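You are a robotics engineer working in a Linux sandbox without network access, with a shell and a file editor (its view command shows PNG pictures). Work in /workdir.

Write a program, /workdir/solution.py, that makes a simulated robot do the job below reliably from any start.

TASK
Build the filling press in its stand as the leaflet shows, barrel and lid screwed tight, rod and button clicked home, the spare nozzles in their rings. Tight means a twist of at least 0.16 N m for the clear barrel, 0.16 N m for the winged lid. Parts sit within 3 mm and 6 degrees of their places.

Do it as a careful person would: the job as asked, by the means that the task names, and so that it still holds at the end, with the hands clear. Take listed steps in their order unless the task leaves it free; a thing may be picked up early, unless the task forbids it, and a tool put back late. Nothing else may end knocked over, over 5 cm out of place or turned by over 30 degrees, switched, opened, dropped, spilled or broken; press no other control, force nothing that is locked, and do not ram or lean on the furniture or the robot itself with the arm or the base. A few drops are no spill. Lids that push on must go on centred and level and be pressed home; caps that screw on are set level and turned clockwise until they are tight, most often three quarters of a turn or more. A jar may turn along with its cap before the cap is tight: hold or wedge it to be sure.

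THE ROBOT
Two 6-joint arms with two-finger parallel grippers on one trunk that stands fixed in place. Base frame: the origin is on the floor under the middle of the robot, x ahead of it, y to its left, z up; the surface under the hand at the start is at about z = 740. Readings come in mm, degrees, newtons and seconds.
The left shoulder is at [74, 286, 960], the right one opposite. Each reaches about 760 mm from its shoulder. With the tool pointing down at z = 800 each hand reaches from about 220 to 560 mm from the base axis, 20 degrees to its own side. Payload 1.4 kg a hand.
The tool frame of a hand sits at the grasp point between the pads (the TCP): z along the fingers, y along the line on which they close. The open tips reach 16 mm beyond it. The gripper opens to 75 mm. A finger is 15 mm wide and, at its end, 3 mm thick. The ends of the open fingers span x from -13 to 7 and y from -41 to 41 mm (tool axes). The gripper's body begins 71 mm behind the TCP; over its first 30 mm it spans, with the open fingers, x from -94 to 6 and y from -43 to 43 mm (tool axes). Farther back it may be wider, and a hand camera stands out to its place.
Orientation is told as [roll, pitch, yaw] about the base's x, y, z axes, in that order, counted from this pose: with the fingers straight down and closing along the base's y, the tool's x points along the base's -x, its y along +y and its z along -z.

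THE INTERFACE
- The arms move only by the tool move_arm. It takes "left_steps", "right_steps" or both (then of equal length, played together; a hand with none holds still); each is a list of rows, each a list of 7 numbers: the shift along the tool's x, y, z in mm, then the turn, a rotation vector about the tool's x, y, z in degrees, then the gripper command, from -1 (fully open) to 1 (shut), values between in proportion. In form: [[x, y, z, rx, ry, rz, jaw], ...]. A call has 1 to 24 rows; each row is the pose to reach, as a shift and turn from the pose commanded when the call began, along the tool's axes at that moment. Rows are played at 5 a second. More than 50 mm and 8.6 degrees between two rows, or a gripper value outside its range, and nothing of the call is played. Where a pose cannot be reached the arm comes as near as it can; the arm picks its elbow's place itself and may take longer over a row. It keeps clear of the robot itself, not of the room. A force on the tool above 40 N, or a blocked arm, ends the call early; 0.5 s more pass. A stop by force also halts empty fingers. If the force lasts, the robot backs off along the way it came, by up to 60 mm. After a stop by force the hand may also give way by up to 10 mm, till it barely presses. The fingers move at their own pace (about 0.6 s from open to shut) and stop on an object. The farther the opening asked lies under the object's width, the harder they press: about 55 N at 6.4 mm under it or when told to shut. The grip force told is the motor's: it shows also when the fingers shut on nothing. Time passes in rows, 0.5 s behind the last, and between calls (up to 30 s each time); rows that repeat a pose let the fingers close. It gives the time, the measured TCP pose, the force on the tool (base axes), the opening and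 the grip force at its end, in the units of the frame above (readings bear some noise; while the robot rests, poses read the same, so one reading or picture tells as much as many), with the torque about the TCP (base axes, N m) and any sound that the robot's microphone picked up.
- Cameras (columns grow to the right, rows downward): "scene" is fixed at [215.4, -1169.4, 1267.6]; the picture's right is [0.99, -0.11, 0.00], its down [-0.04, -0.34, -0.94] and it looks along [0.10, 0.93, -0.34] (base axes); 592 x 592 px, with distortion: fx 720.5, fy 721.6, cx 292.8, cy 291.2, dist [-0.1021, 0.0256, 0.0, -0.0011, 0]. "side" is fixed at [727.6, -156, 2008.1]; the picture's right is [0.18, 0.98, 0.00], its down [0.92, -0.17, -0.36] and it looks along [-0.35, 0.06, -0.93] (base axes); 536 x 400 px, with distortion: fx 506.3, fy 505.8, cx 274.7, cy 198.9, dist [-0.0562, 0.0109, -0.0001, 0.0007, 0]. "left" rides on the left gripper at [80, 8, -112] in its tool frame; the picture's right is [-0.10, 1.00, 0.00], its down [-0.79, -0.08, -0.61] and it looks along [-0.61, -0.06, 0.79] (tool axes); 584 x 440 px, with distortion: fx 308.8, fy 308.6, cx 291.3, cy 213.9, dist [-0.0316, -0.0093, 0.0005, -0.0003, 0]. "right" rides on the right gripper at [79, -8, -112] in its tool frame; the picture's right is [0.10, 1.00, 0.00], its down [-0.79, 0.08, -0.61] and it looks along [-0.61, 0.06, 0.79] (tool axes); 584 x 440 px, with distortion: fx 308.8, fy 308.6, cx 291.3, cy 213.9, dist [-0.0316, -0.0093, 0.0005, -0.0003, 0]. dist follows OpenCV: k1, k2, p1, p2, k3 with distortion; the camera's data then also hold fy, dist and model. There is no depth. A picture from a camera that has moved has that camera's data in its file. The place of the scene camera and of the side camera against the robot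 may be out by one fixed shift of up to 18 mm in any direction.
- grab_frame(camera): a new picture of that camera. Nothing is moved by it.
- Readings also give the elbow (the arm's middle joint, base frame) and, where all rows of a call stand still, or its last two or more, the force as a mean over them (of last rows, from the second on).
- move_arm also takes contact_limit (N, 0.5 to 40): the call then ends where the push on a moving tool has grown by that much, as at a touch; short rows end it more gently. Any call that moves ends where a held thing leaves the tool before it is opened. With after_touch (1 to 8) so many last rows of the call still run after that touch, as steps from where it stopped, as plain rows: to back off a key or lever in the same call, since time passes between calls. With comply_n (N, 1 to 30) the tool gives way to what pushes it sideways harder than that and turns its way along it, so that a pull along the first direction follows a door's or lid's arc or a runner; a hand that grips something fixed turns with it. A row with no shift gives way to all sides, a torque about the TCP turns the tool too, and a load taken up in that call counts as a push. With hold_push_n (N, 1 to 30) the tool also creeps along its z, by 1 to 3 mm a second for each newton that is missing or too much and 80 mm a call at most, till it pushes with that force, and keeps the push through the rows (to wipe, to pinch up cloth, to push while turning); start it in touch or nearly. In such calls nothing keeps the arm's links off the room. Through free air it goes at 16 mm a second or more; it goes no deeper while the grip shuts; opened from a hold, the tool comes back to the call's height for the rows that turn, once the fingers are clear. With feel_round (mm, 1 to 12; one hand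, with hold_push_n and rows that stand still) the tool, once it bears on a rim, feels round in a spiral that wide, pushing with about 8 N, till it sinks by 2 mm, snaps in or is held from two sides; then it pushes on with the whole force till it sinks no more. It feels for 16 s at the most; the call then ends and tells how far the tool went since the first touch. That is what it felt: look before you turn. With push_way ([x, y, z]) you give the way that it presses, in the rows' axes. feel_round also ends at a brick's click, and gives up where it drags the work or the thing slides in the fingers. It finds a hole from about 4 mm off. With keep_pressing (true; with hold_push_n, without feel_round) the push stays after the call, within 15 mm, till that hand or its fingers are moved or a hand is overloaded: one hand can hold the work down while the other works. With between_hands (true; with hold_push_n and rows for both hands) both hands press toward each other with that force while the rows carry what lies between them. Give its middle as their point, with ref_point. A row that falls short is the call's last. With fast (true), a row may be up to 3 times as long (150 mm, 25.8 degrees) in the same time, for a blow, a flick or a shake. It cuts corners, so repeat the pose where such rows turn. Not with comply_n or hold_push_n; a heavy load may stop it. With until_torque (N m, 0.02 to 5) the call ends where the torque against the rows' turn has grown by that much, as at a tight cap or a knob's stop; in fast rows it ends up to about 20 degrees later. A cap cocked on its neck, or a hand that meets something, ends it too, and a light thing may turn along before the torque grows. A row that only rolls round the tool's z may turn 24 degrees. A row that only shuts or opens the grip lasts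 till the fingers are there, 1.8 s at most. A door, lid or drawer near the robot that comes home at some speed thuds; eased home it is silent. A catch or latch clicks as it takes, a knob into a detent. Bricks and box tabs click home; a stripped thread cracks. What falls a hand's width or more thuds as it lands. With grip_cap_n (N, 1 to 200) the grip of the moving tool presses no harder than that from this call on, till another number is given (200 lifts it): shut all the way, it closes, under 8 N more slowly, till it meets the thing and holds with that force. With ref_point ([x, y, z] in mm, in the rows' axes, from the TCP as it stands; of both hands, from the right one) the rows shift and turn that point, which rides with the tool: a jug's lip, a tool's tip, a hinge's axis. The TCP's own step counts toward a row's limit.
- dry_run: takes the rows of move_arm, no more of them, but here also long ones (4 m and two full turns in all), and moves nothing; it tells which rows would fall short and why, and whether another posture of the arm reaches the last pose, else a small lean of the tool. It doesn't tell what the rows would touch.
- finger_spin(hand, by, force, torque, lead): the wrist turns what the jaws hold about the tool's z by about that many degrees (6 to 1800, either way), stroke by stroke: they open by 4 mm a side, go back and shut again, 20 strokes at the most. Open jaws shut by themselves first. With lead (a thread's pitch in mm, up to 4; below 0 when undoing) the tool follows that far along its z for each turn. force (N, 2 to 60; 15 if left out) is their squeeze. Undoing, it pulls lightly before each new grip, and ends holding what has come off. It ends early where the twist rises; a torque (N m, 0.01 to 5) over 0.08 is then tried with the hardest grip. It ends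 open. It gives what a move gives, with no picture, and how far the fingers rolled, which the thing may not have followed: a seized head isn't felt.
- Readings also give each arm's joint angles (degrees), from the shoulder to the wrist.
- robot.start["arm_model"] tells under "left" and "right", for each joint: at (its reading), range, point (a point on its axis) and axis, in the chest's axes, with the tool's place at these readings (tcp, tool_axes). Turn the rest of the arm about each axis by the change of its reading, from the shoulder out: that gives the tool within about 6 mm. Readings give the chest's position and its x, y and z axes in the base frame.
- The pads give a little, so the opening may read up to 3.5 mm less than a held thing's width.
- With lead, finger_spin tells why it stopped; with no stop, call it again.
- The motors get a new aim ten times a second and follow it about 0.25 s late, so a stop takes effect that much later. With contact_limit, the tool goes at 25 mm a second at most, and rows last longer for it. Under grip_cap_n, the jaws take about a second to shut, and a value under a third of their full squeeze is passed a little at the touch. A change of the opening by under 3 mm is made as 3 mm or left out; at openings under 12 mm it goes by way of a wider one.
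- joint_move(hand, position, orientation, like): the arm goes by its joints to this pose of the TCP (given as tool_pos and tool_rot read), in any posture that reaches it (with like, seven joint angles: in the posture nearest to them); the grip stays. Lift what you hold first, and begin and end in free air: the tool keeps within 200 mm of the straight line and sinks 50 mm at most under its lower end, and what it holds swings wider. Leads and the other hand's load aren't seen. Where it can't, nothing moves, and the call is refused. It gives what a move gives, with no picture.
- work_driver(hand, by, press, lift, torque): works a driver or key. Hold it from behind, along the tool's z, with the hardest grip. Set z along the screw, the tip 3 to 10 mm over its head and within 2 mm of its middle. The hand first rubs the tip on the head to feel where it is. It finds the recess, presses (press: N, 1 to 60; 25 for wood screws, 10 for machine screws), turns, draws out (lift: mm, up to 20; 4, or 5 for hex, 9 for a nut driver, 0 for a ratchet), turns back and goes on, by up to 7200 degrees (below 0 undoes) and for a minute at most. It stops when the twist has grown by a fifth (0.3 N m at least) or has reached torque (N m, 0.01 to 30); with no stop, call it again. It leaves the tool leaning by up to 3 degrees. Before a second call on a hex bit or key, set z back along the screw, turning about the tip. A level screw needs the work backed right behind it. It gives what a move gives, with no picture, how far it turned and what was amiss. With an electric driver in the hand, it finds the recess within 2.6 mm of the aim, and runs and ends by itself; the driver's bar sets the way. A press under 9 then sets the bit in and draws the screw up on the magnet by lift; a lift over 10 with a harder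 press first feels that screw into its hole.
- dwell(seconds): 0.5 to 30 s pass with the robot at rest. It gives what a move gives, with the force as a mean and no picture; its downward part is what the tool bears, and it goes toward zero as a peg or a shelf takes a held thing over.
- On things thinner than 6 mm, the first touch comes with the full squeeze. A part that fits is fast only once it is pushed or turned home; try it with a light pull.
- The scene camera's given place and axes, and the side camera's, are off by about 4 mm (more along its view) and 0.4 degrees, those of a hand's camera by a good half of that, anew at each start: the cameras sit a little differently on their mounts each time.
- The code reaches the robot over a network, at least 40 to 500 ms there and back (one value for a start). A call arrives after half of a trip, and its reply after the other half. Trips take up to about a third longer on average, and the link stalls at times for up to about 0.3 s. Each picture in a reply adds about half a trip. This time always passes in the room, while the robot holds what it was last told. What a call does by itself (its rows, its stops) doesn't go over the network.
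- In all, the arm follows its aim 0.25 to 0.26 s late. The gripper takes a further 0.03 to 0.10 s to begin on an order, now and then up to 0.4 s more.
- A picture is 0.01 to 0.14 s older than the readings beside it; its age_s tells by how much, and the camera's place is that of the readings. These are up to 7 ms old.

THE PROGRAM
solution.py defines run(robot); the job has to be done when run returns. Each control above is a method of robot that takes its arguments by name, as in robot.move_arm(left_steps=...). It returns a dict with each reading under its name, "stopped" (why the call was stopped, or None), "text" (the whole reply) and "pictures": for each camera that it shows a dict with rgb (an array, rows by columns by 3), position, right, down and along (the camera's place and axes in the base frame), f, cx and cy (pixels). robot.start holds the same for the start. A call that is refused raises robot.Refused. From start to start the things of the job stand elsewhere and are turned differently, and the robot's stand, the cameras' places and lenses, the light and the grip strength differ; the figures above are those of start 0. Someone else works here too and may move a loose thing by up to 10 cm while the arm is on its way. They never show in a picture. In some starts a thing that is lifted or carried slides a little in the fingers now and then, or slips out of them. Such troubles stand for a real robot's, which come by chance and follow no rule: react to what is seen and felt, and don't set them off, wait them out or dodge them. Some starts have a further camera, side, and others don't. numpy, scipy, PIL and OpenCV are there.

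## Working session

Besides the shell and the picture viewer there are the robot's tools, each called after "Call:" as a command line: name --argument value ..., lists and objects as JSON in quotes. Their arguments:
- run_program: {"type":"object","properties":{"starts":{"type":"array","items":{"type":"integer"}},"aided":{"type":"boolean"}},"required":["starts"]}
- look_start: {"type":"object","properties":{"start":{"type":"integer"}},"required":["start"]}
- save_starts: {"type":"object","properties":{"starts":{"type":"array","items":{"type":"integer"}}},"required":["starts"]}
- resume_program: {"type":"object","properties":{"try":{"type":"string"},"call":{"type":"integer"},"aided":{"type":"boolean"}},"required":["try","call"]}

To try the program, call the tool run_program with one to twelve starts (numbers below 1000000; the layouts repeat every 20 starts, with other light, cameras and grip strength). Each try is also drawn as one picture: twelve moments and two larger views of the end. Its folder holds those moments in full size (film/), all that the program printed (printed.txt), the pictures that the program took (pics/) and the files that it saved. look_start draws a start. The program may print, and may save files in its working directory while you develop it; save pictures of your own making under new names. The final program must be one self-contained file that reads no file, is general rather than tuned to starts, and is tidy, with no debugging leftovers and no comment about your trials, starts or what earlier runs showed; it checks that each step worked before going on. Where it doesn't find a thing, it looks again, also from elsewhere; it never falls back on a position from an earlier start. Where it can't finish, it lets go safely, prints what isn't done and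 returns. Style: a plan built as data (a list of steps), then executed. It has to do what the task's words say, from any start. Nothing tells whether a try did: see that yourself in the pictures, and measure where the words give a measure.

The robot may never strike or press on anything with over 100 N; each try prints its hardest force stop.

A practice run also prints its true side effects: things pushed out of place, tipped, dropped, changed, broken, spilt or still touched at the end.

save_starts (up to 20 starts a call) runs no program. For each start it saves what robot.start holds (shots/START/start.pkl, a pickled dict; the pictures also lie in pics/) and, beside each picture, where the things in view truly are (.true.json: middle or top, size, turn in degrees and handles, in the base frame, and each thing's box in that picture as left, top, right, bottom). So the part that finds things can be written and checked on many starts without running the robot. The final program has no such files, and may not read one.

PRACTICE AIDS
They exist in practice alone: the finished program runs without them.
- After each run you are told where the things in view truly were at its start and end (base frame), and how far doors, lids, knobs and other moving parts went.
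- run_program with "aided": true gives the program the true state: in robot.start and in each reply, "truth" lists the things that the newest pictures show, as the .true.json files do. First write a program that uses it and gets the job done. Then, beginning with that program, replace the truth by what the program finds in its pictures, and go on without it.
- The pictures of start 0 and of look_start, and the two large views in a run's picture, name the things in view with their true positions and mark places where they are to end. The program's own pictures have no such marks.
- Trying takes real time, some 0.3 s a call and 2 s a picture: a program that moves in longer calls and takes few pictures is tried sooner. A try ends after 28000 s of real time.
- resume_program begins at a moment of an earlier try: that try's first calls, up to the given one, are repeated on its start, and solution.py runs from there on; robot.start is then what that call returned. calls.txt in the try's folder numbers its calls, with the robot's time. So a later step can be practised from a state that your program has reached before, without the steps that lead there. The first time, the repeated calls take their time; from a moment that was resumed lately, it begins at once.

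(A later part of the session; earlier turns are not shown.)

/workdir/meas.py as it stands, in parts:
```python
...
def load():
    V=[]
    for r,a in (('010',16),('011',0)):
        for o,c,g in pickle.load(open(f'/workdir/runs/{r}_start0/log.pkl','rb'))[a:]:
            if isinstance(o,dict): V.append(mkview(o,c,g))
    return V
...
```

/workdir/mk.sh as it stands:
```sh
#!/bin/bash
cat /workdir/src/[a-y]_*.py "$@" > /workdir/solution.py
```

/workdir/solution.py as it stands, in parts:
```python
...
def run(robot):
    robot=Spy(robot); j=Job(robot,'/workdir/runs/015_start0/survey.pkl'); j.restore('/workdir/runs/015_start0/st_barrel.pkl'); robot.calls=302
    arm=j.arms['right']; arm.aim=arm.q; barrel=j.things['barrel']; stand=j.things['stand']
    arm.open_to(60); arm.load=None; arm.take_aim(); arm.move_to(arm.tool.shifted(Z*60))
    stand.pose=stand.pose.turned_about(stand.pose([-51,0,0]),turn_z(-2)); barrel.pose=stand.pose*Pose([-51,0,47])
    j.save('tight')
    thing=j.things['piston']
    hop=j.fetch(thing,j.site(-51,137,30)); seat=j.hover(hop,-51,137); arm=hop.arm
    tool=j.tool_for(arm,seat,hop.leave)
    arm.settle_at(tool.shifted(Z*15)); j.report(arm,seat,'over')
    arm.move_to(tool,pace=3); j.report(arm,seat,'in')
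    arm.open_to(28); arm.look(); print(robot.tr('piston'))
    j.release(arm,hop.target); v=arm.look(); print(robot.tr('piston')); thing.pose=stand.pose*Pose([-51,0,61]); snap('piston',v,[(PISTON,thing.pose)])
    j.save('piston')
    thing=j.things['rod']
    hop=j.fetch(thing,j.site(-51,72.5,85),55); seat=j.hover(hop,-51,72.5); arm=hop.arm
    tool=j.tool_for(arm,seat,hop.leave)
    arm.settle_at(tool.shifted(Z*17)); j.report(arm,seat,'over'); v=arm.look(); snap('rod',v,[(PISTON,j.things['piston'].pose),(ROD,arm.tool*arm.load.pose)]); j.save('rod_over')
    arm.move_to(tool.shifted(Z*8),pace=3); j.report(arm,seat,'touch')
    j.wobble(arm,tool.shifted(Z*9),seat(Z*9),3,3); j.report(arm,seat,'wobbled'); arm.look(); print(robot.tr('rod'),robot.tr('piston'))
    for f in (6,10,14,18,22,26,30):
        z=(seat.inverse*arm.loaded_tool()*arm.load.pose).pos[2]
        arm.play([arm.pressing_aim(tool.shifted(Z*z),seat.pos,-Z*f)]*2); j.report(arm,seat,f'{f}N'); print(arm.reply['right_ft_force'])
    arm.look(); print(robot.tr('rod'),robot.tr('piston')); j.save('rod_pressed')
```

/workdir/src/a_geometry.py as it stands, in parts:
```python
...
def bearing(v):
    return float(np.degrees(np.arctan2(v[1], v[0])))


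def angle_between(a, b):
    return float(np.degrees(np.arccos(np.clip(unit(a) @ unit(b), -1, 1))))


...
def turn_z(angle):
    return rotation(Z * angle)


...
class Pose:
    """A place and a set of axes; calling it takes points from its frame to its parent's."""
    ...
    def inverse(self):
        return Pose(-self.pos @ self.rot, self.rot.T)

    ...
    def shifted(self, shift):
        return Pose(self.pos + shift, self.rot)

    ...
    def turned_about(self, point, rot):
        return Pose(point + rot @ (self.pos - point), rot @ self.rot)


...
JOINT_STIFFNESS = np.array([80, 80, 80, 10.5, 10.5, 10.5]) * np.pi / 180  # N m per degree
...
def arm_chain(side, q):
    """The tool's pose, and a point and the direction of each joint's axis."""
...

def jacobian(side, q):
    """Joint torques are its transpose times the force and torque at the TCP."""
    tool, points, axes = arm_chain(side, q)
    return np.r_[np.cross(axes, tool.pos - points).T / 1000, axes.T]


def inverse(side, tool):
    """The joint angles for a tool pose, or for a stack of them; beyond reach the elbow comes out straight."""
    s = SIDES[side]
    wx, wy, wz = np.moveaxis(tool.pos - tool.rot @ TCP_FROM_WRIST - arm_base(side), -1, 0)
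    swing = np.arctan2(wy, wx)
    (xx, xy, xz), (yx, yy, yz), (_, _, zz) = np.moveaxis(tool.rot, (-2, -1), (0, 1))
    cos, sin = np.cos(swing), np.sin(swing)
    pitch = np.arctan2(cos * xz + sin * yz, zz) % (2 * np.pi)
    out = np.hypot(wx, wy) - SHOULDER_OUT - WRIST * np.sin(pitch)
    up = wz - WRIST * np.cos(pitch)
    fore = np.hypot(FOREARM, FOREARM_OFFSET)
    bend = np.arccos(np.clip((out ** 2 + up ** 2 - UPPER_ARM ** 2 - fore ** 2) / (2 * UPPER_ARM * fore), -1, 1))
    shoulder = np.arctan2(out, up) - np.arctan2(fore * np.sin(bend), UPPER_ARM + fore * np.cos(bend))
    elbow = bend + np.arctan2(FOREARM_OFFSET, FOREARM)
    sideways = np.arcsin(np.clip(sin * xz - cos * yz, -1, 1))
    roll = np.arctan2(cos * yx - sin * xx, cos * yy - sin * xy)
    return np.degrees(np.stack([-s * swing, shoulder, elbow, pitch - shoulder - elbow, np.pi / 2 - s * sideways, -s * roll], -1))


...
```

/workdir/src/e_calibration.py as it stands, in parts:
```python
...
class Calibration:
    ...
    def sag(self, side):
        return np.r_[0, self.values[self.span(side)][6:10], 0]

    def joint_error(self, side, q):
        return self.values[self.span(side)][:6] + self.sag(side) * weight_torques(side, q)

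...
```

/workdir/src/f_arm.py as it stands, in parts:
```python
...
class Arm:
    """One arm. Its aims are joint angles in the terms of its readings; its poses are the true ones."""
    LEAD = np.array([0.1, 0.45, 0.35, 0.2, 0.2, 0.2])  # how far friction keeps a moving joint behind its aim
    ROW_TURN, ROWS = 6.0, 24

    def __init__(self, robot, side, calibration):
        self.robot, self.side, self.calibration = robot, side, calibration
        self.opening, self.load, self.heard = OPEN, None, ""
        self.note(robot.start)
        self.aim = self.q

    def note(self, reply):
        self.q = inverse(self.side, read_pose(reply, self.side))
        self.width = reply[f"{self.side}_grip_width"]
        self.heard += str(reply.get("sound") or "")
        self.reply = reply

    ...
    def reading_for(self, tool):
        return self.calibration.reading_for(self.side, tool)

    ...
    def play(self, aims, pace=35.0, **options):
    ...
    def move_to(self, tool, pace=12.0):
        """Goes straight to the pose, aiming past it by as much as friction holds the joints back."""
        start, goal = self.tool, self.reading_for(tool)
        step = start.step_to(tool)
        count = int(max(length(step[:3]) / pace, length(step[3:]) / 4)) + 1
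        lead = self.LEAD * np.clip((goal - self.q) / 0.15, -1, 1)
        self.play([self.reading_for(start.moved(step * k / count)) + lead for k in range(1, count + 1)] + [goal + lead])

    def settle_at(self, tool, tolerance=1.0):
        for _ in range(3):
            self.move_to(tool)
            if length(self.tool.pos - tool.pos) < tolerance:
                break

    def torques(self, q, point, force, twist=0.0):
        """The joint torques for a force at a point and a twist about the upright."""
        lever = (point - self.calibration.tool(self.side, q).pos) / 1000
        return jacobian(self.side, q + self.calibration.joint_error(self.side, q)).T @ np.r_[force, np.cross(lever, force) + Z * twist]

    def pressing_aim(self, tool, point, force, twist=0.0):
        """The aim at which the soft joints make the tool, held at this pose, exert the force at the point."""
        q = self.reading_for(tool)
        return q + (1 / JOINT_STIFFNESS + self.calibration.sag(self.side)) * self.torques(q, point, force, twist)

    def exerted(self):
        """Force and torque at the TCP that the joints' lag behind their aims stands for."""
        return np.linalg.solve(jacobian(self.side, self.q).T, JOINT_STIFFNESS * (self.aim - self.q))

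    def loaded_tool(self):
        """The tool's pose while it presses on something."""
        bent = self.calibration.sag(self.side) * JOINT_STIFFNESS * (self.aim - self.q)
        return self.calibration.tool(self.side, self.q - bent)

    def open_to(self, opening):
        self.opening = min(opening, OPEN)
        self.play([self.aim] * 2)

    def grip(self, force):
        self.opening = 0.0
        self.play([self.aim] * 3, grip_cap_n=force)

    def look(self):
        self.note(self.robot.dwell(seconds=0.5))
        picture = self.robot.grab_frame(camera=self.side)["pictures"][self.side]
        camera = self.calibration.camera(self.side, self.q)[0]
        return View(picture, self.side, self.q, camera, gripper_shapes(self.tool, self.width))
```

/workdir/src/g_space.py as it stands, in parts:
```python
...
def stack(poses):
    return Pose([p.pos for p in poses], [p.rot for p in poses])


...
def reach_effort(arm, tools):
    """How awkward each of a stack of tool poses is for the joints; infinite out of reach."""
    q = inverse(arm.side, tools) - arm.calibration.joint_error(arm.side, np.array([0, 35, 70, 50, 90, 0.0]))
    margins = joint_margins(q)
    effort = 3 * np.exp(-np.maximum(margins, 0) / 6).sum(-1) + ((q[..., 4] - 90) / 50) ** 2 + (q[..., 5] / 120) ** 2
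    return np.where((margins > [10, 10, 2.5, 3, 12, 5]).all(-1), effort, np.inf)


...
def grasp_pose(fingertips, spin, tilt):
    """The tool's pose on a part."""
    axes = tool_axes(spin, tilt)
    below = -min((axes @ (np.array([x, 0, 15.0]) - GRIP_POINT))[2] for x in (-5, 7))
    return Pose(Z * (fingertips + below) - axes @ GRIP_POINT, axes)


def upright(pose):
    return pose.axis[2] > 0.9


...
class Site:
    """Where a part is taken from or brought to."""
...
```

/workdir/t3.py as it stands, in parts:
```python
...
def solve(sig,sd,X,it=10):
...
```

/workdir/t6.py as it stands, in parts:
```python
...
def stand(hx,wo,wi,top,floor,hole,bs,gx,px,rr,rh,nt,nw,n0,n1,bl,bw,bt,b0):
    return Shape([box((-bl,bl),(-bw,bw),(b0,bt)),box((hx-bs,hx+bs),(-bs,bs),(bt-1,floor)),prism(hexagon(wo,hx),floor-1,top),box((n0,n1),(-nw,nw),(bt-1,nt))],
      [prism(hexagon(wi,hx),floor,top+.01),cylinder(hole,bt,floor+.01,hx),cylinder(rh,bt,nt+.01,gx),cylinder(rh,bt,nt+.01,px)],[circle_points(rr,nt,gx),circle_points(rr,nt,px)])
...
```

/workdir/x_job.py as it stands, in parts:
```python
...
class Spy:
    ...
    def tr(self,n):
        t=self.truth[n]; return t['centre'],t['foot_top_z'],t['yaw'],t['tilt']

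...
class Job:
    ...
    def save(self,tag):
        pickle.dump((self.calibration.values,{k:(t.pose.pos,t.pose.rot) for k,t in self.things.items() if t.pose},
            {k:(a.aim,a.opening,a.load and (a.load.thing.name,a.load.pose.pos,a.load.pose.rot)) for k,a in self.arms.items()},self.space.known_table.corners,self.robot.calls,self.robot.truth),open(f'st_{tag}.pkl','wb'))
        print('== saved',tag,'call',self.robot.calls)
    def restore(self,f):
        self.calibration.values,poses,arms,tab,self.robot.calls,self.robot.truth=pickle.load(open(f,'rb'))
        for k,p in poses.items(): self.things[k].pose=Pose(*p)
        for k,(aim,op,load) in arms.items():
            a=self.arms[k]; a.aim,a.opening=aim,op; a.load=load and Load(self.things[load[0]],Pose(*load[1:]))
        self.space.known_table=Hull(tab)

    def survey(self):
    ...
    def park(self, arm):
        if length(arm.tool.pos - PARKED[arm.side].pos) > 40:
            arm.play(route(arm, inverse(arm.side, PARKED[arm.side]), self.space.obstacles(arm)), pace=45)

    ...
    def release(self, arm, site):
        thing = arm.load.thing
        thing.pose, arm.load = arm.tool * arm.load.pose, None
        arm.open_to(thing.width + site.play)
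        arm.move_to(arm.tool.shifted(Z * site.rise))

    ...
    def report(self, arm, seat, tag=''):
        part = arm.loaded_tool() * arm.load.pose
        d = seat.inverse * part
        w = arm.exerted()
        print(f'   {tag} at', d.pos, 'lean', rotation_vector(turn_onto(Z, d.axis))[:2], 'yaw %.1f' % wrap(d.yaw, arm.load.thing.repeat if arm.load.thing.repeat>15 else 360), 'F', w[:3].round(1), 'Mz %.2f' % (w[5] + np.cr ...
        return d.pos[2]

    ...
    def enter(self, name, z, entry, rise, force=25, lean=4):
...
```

```bash
cd /workdir && python3 - <<'E'
s=open('src/f_arm.py').read()
s=s.replace('reply.get("sound")','reply.get("heard")')
s=s.replace('''    def exerted(self):
        """Force and torque at the TCP that the joints' lag behind their aims stands for."""
        return np.linalg.solve(jacobian(self.side, self.q).T, JOINT_STIFFNESS * (self.aim - self.q))
''','''    def exerted(self, point, expected=np.zeros(3)):
        """The likeliest force at the point, and torque about it, that explain the joints' lag behind their aims."""
        torques = self.torque_map(self.q, point)
        expected, spread = np.r_[expected, 0, 0, 0], np.diag(np.square([2, 2, 3, 0.15, 0.15, 1]))
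        friction = np.diag(np.square(self.FRICTION * JOINT_STIFFNESS))
        surplus = JOINT_STIFFNESS * (self.aim - self.q) - torques @ expected
        return expected + spread @ torques.T @ np.linalg.solve(torques @ spread @ torques.T + friction, surplus)
''')
s=s.replace('''    def torques(self, q, point, force, twist=0.0):
        """The joint torques for a force at a point and a twist about the upright."""
        lever = (point - self.calibration.tool(self.side, q).pos) / 1000
        return jacobian(self.side, q + self.calibration.joint_error(self.side, q)).T @ np.r_[force, np.cross(lever, force) + Z * twist]

    def pressing_aim(self, tool, point, force, twist=0.0):
        """The aim at which the soft joints make the tool, held at this pose, exert the force at the point."""
        q = self.reading_for(tool)
        return q + (1 / JOINT_STIFFNESS + self.calibration.sag(self.side)) * self.torques(q, point, force, twist)
''','''    def torque_map(self, q, point):
        """The matrix that gives the joint torques for a force at the point and a torque."""
        _, points, axes = arm_chain(self.side, q + self.calibration.joint_error(self.side, q))
        return np.c_[np.cross(axes, point - points) / 1000, axes]

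    def pressing_aim(self, tool, point, force):
        """The aim at which the soft joints make the tool, held at this pose, exert the force at the point."""
        q = self.reading_for(tool)
        return q + (1 / JOINT_STIFFNESS + self.calibration.sag(self.side)) * (self.torque_map(q, point)[:, :3] @ force)
''')
s=s.replace("    ROW_TURN,","    FRICTION = np.array([0.15, 0.45, 0.55, 0.3, 0.2, 0.25])  # the spread of that lag at rest\n    ROW_TURN,")
open('src/f_arm.py','w').write(s)
s=open('src/a_geometry.py').read()
i=s.index('def jacobian(side'); k=s.index('\ndef inverse(side')
s=s[:i]+s[k+1:]
open('src/a_geometry.py','w').write(s)
s=open('x_job.py').read()
s=s.replace("w = arm.exerted()","w = arm.exerted(part.pos,-Z*3)").replace("(w[5] + np.cross((arm.tool.pos - part.pos) / 1000, w[:3])[2]))","w[5],'Mxy',w[3:5])")
s+='''
    def screw(self, arm, thing, seat, level_tool, strokes, force, limit=0.42):
        point=seat.pos; total=0; tool=arm.loaded_tool()
        def ok(t): return np.isfinite(reach_effort(arm,stack([t]))[0])
        for stroke in range(strokes):
            a=0
            while ok(tool.turned_about(point,turn_z(-a-24))) and a<200:
                a+=24; total+=24
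                dz=(arm.loaded_tool().pos-tool.pos)[2]
                arm.play([arm.pressing_aim(tool.turned_about(point,turn_z(-a+k)).shifted(Z*dz),point,-Z*4) for k in (18,12,6,0)])
                self.report(arm,seat,f'{total}')
                if arm.exerted(point,-Z*4)[5]<-limit: return
            arm.play([arm.q]); t=arm.tool
            arm.open_to(thing.width+10); arm.look(); print('open',self.robot.tr(thing.name))
            b=0
            while ok(t.turned_about(point,turn_z(b+20))) and b<140: b+=20
            if thing.name=='lid':
                h=(seat.inverse*t*arm.load.pose).pos[2]
                arm.move_to(t.shifted(Z*25)); t=level_tool(t).shifted(Z*h); thing.width=22
                arm.opening=32
                arm.play([arm.reading_for(t.turned_about(point,turn_z(k)).shifted(Z*10)) for k in range(5,b+1,5)])
                arm.settle_at(t.turned_about(point,turn_z(b)))
                arm.load.pose=arm.tool.inverse*seat.shifted(Z*h)
            arm.grip(force); arm.look(); print('shut',arm.width,self.robot.tr(thing.name)); tool=arm.tool
'''
open('x_job.py','w').write(s)
E
cat > x_run.py <<'E'
def run(robot):
    robot=Spy(robot); j=Job(robot,'/workdir/runs/015_start0/survey.pkl'); j.restore('/workdir/runs/018_start0/st_rod_pressed.pkl')
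    arm=j.arms['right']; stand=j.things['stand']
    arm.play([arm.q]); j.release(arm,Site(None,40,(),12)); j.things['rod'].pose=stand.pose*Pose([-51,0,72.5]); arm.look(); print(robot.tr('rod'))
    j.save('rod')
    hop,seat,tool=j.enter('lid',135,12,55); arm=hop.arm; arm.look(); print(robot.tr('lid')); j.save('lid_in')
    def boss(t):
        d=seat.inverse*t; return seat*grasp_pose(16.5,bearing(d.rot[:,1])-90,angle_between(t.axis,-Z)*np.sign(-t.rot[2,0]))
    j.screw(arm,j.things['lid'],seat,boss,9,40)
    arm.play([arm.q]); j.release(arm,Site(None,50,(),12)); arm.look(); print(robot.tr('lid'),robot.tr('rod')); j.things['lid'].pose=seat
    j.save('lid')
    hop,seat,tool=j.enter('button',170.5,10,30,55,3); arm=hop.arm; arm.look(); print(robot.tr('button'))
    for f in (6,10,14,18,22):
        z=(seat.inverse*arm.loaded_tool()*arm.load.pose).pos[2]
        arm.play([arm.pressing_aim(tool.shifted(Z*z),seat.pos,-Z*f)]*2); j.report(arm,seat,f'{f}N'); print(arm.reply['right_ft_force'])
    arm.play([arm.q]); j.release(arm,Site(None,40,(),12)); arm.look(); print(robot.tr('button')); j.park(arm)
E
./mk.sh x_job.py x_run.py; tail -1 runs/018_start0/calls.txt
```

```text
357 517.6 s grab_frame
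```

Call:
resume_program --try "018_start0" --call 357 --aided true

```text
start 0: the program ran to its end; ended at 812 s after 184 calls; force stops 0; side effects: none; picture: runs/019_start0/film.png
truly, at the start (base frame, mm): press stand middle [446.0, -48.0, 765.0], turned 84.0 degrees; nozzle ring middle [353.0, -226.0, 747.0], turned -128.0 degrees; pink nozzle middle [250.0, 192.0, 759.0], turned -4.0 degrees; yellow nozzle middle [358.0, 189.0, 759.0], turned 24.0 degrees; green nozzle middle [426.0, 105.0, 759.0], turned -93.0 degrees; piston middle [510.0, -185.0, 751.0], turned -85.0 degrees; clear barrel middle [517.0, -280.0, 760.0], turned -174.0 degrees; plunger rod middle [227.0, -50.0, 798.0], turned -103.0 degrees; winged lid middle [230.0, -279.0, 751.0], turned 124.0 degrees; thumb button middle [329.0, -7.0, 752.0], turned 128.0 degrees; drying block middle [242.0, 14.0, 756.0], turned -103.0 degrees; green felt pen middle [347.0, 364.0, 758.0], turned -90.0 degrees; leaflet middle [689.0, 11.0, 873.0], turned -76.0 degrees; pen rest middle [347.0, 359.0, 749.0], turned -90.0 degrees; thumb nut middle [422.0, 370.0, 747.0], turned -90.0 degrees; crank handle middle [247.0, 410.0, 756.0], turned -90.0 degrees
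truly, at the end (base frame, mm): press stand middle [447.0, -49.0, 765.0], turned 82.0 degrees; nozzle ring middle [441.0, -88.0, 791.0], turned -100.0 degrees; pink nozzle middle [455.0, 11.0, 779.0], turned -24.0 degrees; yellow nozzle middle [442.0, -89.0, 782.0], turned -27.0 degrees; green nozzle middle [450.0, -29.0, 779.0], turned -98.0 degrees; piston middle [442.0, -88.0, 812.0], turned -52.0 degrees; clear barrel middle [441.0, -88.0, 837.0], turned 109.0 degrees; plunger rod middle [442.0, -88.0, 867.0], turned 8.0 degrees; winged lid middle [441.0, -88.0, 888.0], turned -145.0 degrees; thumb button middle [442.0, -88.0, 924.0], turned 126.0 degrees; crank handle middle [247.0, 410.0, 756.0], turned -90.0 degrees; rubber chuck middle [247.0, 475.0, 750.0], turned -90.0 degrees; small wheel middle [327.0, 475.0, 754.0], turned -90.0 degrees; green felt pen middle [347.0, 364.0, 758.0], turned -90.0 degrees; drive wheel middle [302.0, 570.0, 753.0], turned -90.0 degrees; pen rest middle [347.0, 359.0, 749.0], turned -90.0 degrees
 Mxy [-0.06 -0.01]
   792 at [ 2.28 -1.95  1.34] lean [-1.06 -0.09] yaw -117.6 F [-0.5 -0.4 -3.5] Mz -0.40 Mxy [0.09 0.08]
   816 at [ 0.1  -3.83  2.03] lean [-1.14  0.03] yaw -142.6 F [-0.6  0.2 -3.9] Mz -0.25 Mxy [0.01 0.02]
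open ([441.0, -88.0, 888.0], [876.0, 899.0], -146.0, 0)
shut 20.8 ([440.0, -88.0, 888.0], [876.0, 900.0], -146.0, 0)
   840 at [ 0.7  -2.96  2.44] lean [-0.79 -0.3 ] yaw -22.8 F [-0.4 -0.  -3.7] Mz -0.20 Mxy [-0.01  0.02]
   864 at [-0.33 -2.43  1.45] lean [-0.74 -0.04] yaw -46.1 F [-0.5  0.1 -3.5] Mz -0.32 Mxy [-0.02  0.01]
   888 at [-0.44 -1.54  0.9 ] lean [-0.78  0.02] yaw -70.5 F [-0.5 -0.1 -3.7] Mz -0.27 Mxy [0.01 0.04]
   912 at [-0.28 -0.49  0.25] lean [-0.88  0.2 ] yaw -94.2 F [-0.4 -0.3 -3.7] Mz -0.31 Mxy [0.07 0.08]
   936 at [ 0.19 -2.48 -0.08] lean [-1.01  0.07] yaw -117.5 F [-0.9  0.2 -3.6] Mz -0.49 Mxy [-0.03  0.01]
([441.0, -88.0, 888.0], [876.0, 899.0], -146.0, 0) ([441.0, -88.0, 867.0], [813.0, 921.0], 8.0, 0)
== saved lid call 512
hop button 0.6 right tilt 15 [328.32  -9.53 768.3 ] -> [440.72 -91.05 938.8 ] goal
  pick button right match 0.97 126 [ 0.33  2.87 -0.62 -0.02  0.04 -0.  ]
   at [ 0.45  0.67  0.82  0.06 -0.   -0.01]
   width 32.5
   in hand 0.95 106 [-0.46  0.74 -0.71  0.32  1.35 -0.44]
   in hand 0.92 106 [-0.18  0.01  0.16 -0.06 -0.32  0.08]
  stand 0.78 690 [-0.57 -0.54 -0.28 -0.04 -0.03 -0.39]
   over at [ 0.42  0.05 15.17] lean [-0.09  0.04] yaw 45.2 F [ 0.  -0.2  0.7] Mz 0.01 Mxy [0.05 0.01]
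== saved button_over call 526
   touch at [ 0.42 -0.35  5.54] lean [-0.21 -0.05] yaw 45.0 F [-0.1 -0.3 -0.2] Mz -0.00 Mxy [0.06 0.03]
   wobbled at [-0.08 -0.03  2.21] lean [0.59 0.47] yaw 45.0 F [-0.2 -0.1 -1.2] Mz 0.00 Mxy [ 0.01 -0.01]
([439.0, -89.0, 925.0], [912.0, 938.0], 126.0, 0)
   >> heard: snap ["right joints allow a turn about the tool's z of", 'heard']
   6N at [ 0.06 -1.3   0.39] lean [0.35 0.12] yaw 44.9 F [-0.1  0.3 -4.7] Mz -0.01 Mxy [-0.06 -0.05]
[-2.5, -1.7, 4.3]
   10N at [ 0.66 -0.92  0.4 ] lean [0.19 0.13] yaw 45.0 F [ 0.1  0.1 -8.4] Mz -0.00 Mxy [-0.   -0.01]
[3.8, 2.5, 13.0]
   14N at [ 0.63 -1.22  0.34] lean [-0.06  0.05] yaw 45.1 F [ -0.1  -0.  -11.8] Mz -0.01 Mxy [-0.01  0.02]
[3.3, 1.8, 14.9]
   18N at [ 0.88 -0.19 -0.25] lean [-0.32 -0.02] yaw 45.0 F [ -0.1  -0.5 -15.2] Mz 0.02 Mxy [0.04 0.1 ]
[-4.4, -3.3, 16.7]
   22N at [-1.1  -1.   -1.34] lean [-0.18  0.1 ] yaw 44.8 F [ -0.4   0.  -18.4] Mz 0.01 Mxy [-0.07  0.05]
[2.4, 2.0, 22.3]
([442.0, -88.0, 924.0], [911.0, 936.0], 126.0, 0)
```

```bash
cd /workdir && sed 's/ Mxy.*//; s/lean//; s/ F \[.*\] Mz/ Mz/' runs/019_start0/printed.txt | cut -c1-110 | head -62
```

```text
([440.0, -88.0, 867.0], [813.0, 921.0], 12.0, 0)
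== saved rod call 362
hop lid 3.1 right tilt 30 [ 234.84 -284.82  757.99] -> [ 335.08 -297.07  757.99] relay
  pick lid right match 0.83 305 [ 3.39  0.71 -0.28  0.01  0.02  0.03]
   at [ 0.89 -0.53  0.5   0.04  0.01  0.15]
   width 48.1
   in hand 0.71 272 [ 0.12  1.02  0.11  1.4   0.34 -2.97]
   in hand 0.79 291 [ 0.13 -0.05  0.02  0.56  0.47 -0.69]
  set down [-1.37  0.13 -0.7  -0.02  0.4   0.01]
hop lid 0.6 right tilt 8 [ 328.11 -299.99  758.33] -> [441.77 -90.39 893.33] goal
  pick lid right match 0.83 367 [ 2.68  0.17 -0.73 -0.01  0.04  0.03]
   at [-0.66  0.62 -0.78  0.05  0.13 -0.02]
   width 47.5
   in hand 0.8 347 [-0.52  0.86  0.74  0.08  0.53 -0.45]
   in hand 0.8 348 [-0.1   0.1   0.21 -0.29 -0.02  0.06]
  stand 0.79 868 [-1.06 -0.51 -0.25 -0.02  0.05 -0.28]
   over at [ 0.8   0.08 17.03]  [ 0.21 -0.03] yaw 134.9 Mz -0.02
== saved lid_over call 391
   touch at [ 1.25 -0.93  8.17]  [-0.36 -0.17] yaw 135.0 Mz 0.04
   wobbled at [0.04 0.14 7.3 ]  [0.19 0.15] yaw 135.1 Mz -0.01
([439.0, -90.0, 894.0], [882.0, 907.0], -142.0, 1)
== saved lid_in call 395
   24 at [1.03 0.27 6.36]  [ 0.15 -0.02] yaw 111.7 Mz -0.10
   48 at [ 0.75 -2.06  5.88]  [-0.09 -0.28] yaw 87.4 Mz -0.09
   72 at [ 0.86 -3.01  5.59]  [-0.53 -0.1 ] yaw 63.8 Mz -0.13
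   96 at [-0.88 -3.21  5.34]  [-0.41 -0.3 ] yaw 39.4 Mz -0.11
   120 at [-0.37 -2.51  5.46]  [-0.64 -0.1 ] yaw 15.5 Mz -0.10
open ([441.0, -89.0, 893.0], [881.0, 904.0], 98.0, 0)
shut 19.6 ([440.0, -88.0, 893.0], [881.0, 906.0], 97.0, 1)
   144 at [-0.61 -1.52  5.54]  [-0.62  0.04] yaw -23.5 Mz -0.07
   168 at [-0.04 -1.13  5.58]  [-0.87  0.43] yaw -47.2 Mz -0.09
   192 at [ 0.05 -1.83  5.48]  [-0.85  0.53] yaw -71.0 Mz -0.12
   216 at [-0.27 -1.8   4.59]  [-0.56  0.57] yaw -95.0 Mz -0.14
   240 at [ 0.43 -0.64  4.32]  [-0.34  0.61] yaw -119.0 Mz -0.13
   264 at [-0.74 -0.88  4.3 ]  [-0.06  0.61] yaw -143.4 Mz -0.07
open ([441.0, -89.0, 892.0], [880.0, 903.0], -47.0, 0)
shut 19.6 ([440.0, -87.0, 892.0], [880.0, 905.0], -46.0, 1)
   288 at [-0.83 -0.72  5.58]  [-0.27  0.02] yaw -23.3 Mz -0.07
   312 at [-1.13 -1.06  4.97]  [-0.35  0.1 ] yaw -47.1 Mz -0.11
   336 at [ 0.27 -1.22  4.94]  [-0.43  0.24] yaw -71.1 Mz -0.09
   360 at [ 1.41 -0.57  4.4 ]  [-0.67  0.39] yaw -94.8 Mz -0.10
   384 at [ 0.39 -2.42  4.73]  [-0.6   0.24] yaw -119.2 Mz -0.08
   408 at [-0.32 -2.27  4.16]  [-0.36  0.39] yaw -143.0 Mz -0.12
open ([441.0, -88.0, 891.0], [879.0, 902.0], 173.0, 0)
shut 19.6 ([440.0, -87.0, 891.0], [879.0, 903.0], 176.0, 1)
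   432 at [-0.24  0.15  4.24]  [-0.05  0.35] yaw -23.4 Mz -0.12
   456 at [ 0.06 -0.04  3.97]  [-0.26  0.34] yaw -47.6 Mz -0.08
   480 at [-0.03 -1.44  4.32]  [-0.36  0.09] yaw -71.5 Mz -0.12
   504 at [ 0.62 -1.76  3.64]  [-0.18 -0.02] yaw -95.4 Mz -0.15
   528 at [ 0.32 -2.05  3.58]  [-0.25  0.04] yaw -119.8 Mz -0.08
   552 at [ 1.08 -0.94  3.32]  [-0.23  0.  ] yaw -143.5 Mz -0.10
open ([441.0, -88.0, 889.0], [878.0, 901.0], 34.0, 0)
shut 19.9 ([441.0, -88.0, 890.0], [878.0, 901.0], 34.0, 1)
   576 at [-1.1  -0.29  4.09]  [-0.12  0.11] yaw -23.4 Mz -0.12
   600 at [1.   0.27 4.15]  [-0.23  0.23] yaw -47.4 Mz -0.08
   624 at [-0.11 -1.32  3.43]  [-0.3  -0.16] yaw -71.6 Mz -0.10
   648 at [ 0.38 -1.4   3.13]  [-0.53 -0.11] yaw -95.8 Mz -0.07
   672 at [ 1.02 -1.9   2.95]  [-0.73 -0.3 ] yaw -119.5 Mz -0.13
open ([441.0, -88.0, 888.0], [877.0, 900.0], -80.0, 0)
shut 19.6 ([441.0, -88.0, 889.0], [877.0, 900.0], -77.0, 0)
   696 at [-0.64 -0.52  2.02]  [ 0.14 -0.07] yaw -23.3 Mz -0.11
   720 at [-0.31 -0.83  2.62]  [-0.45  0.13] yaw -46.8 Mz -0.17
```

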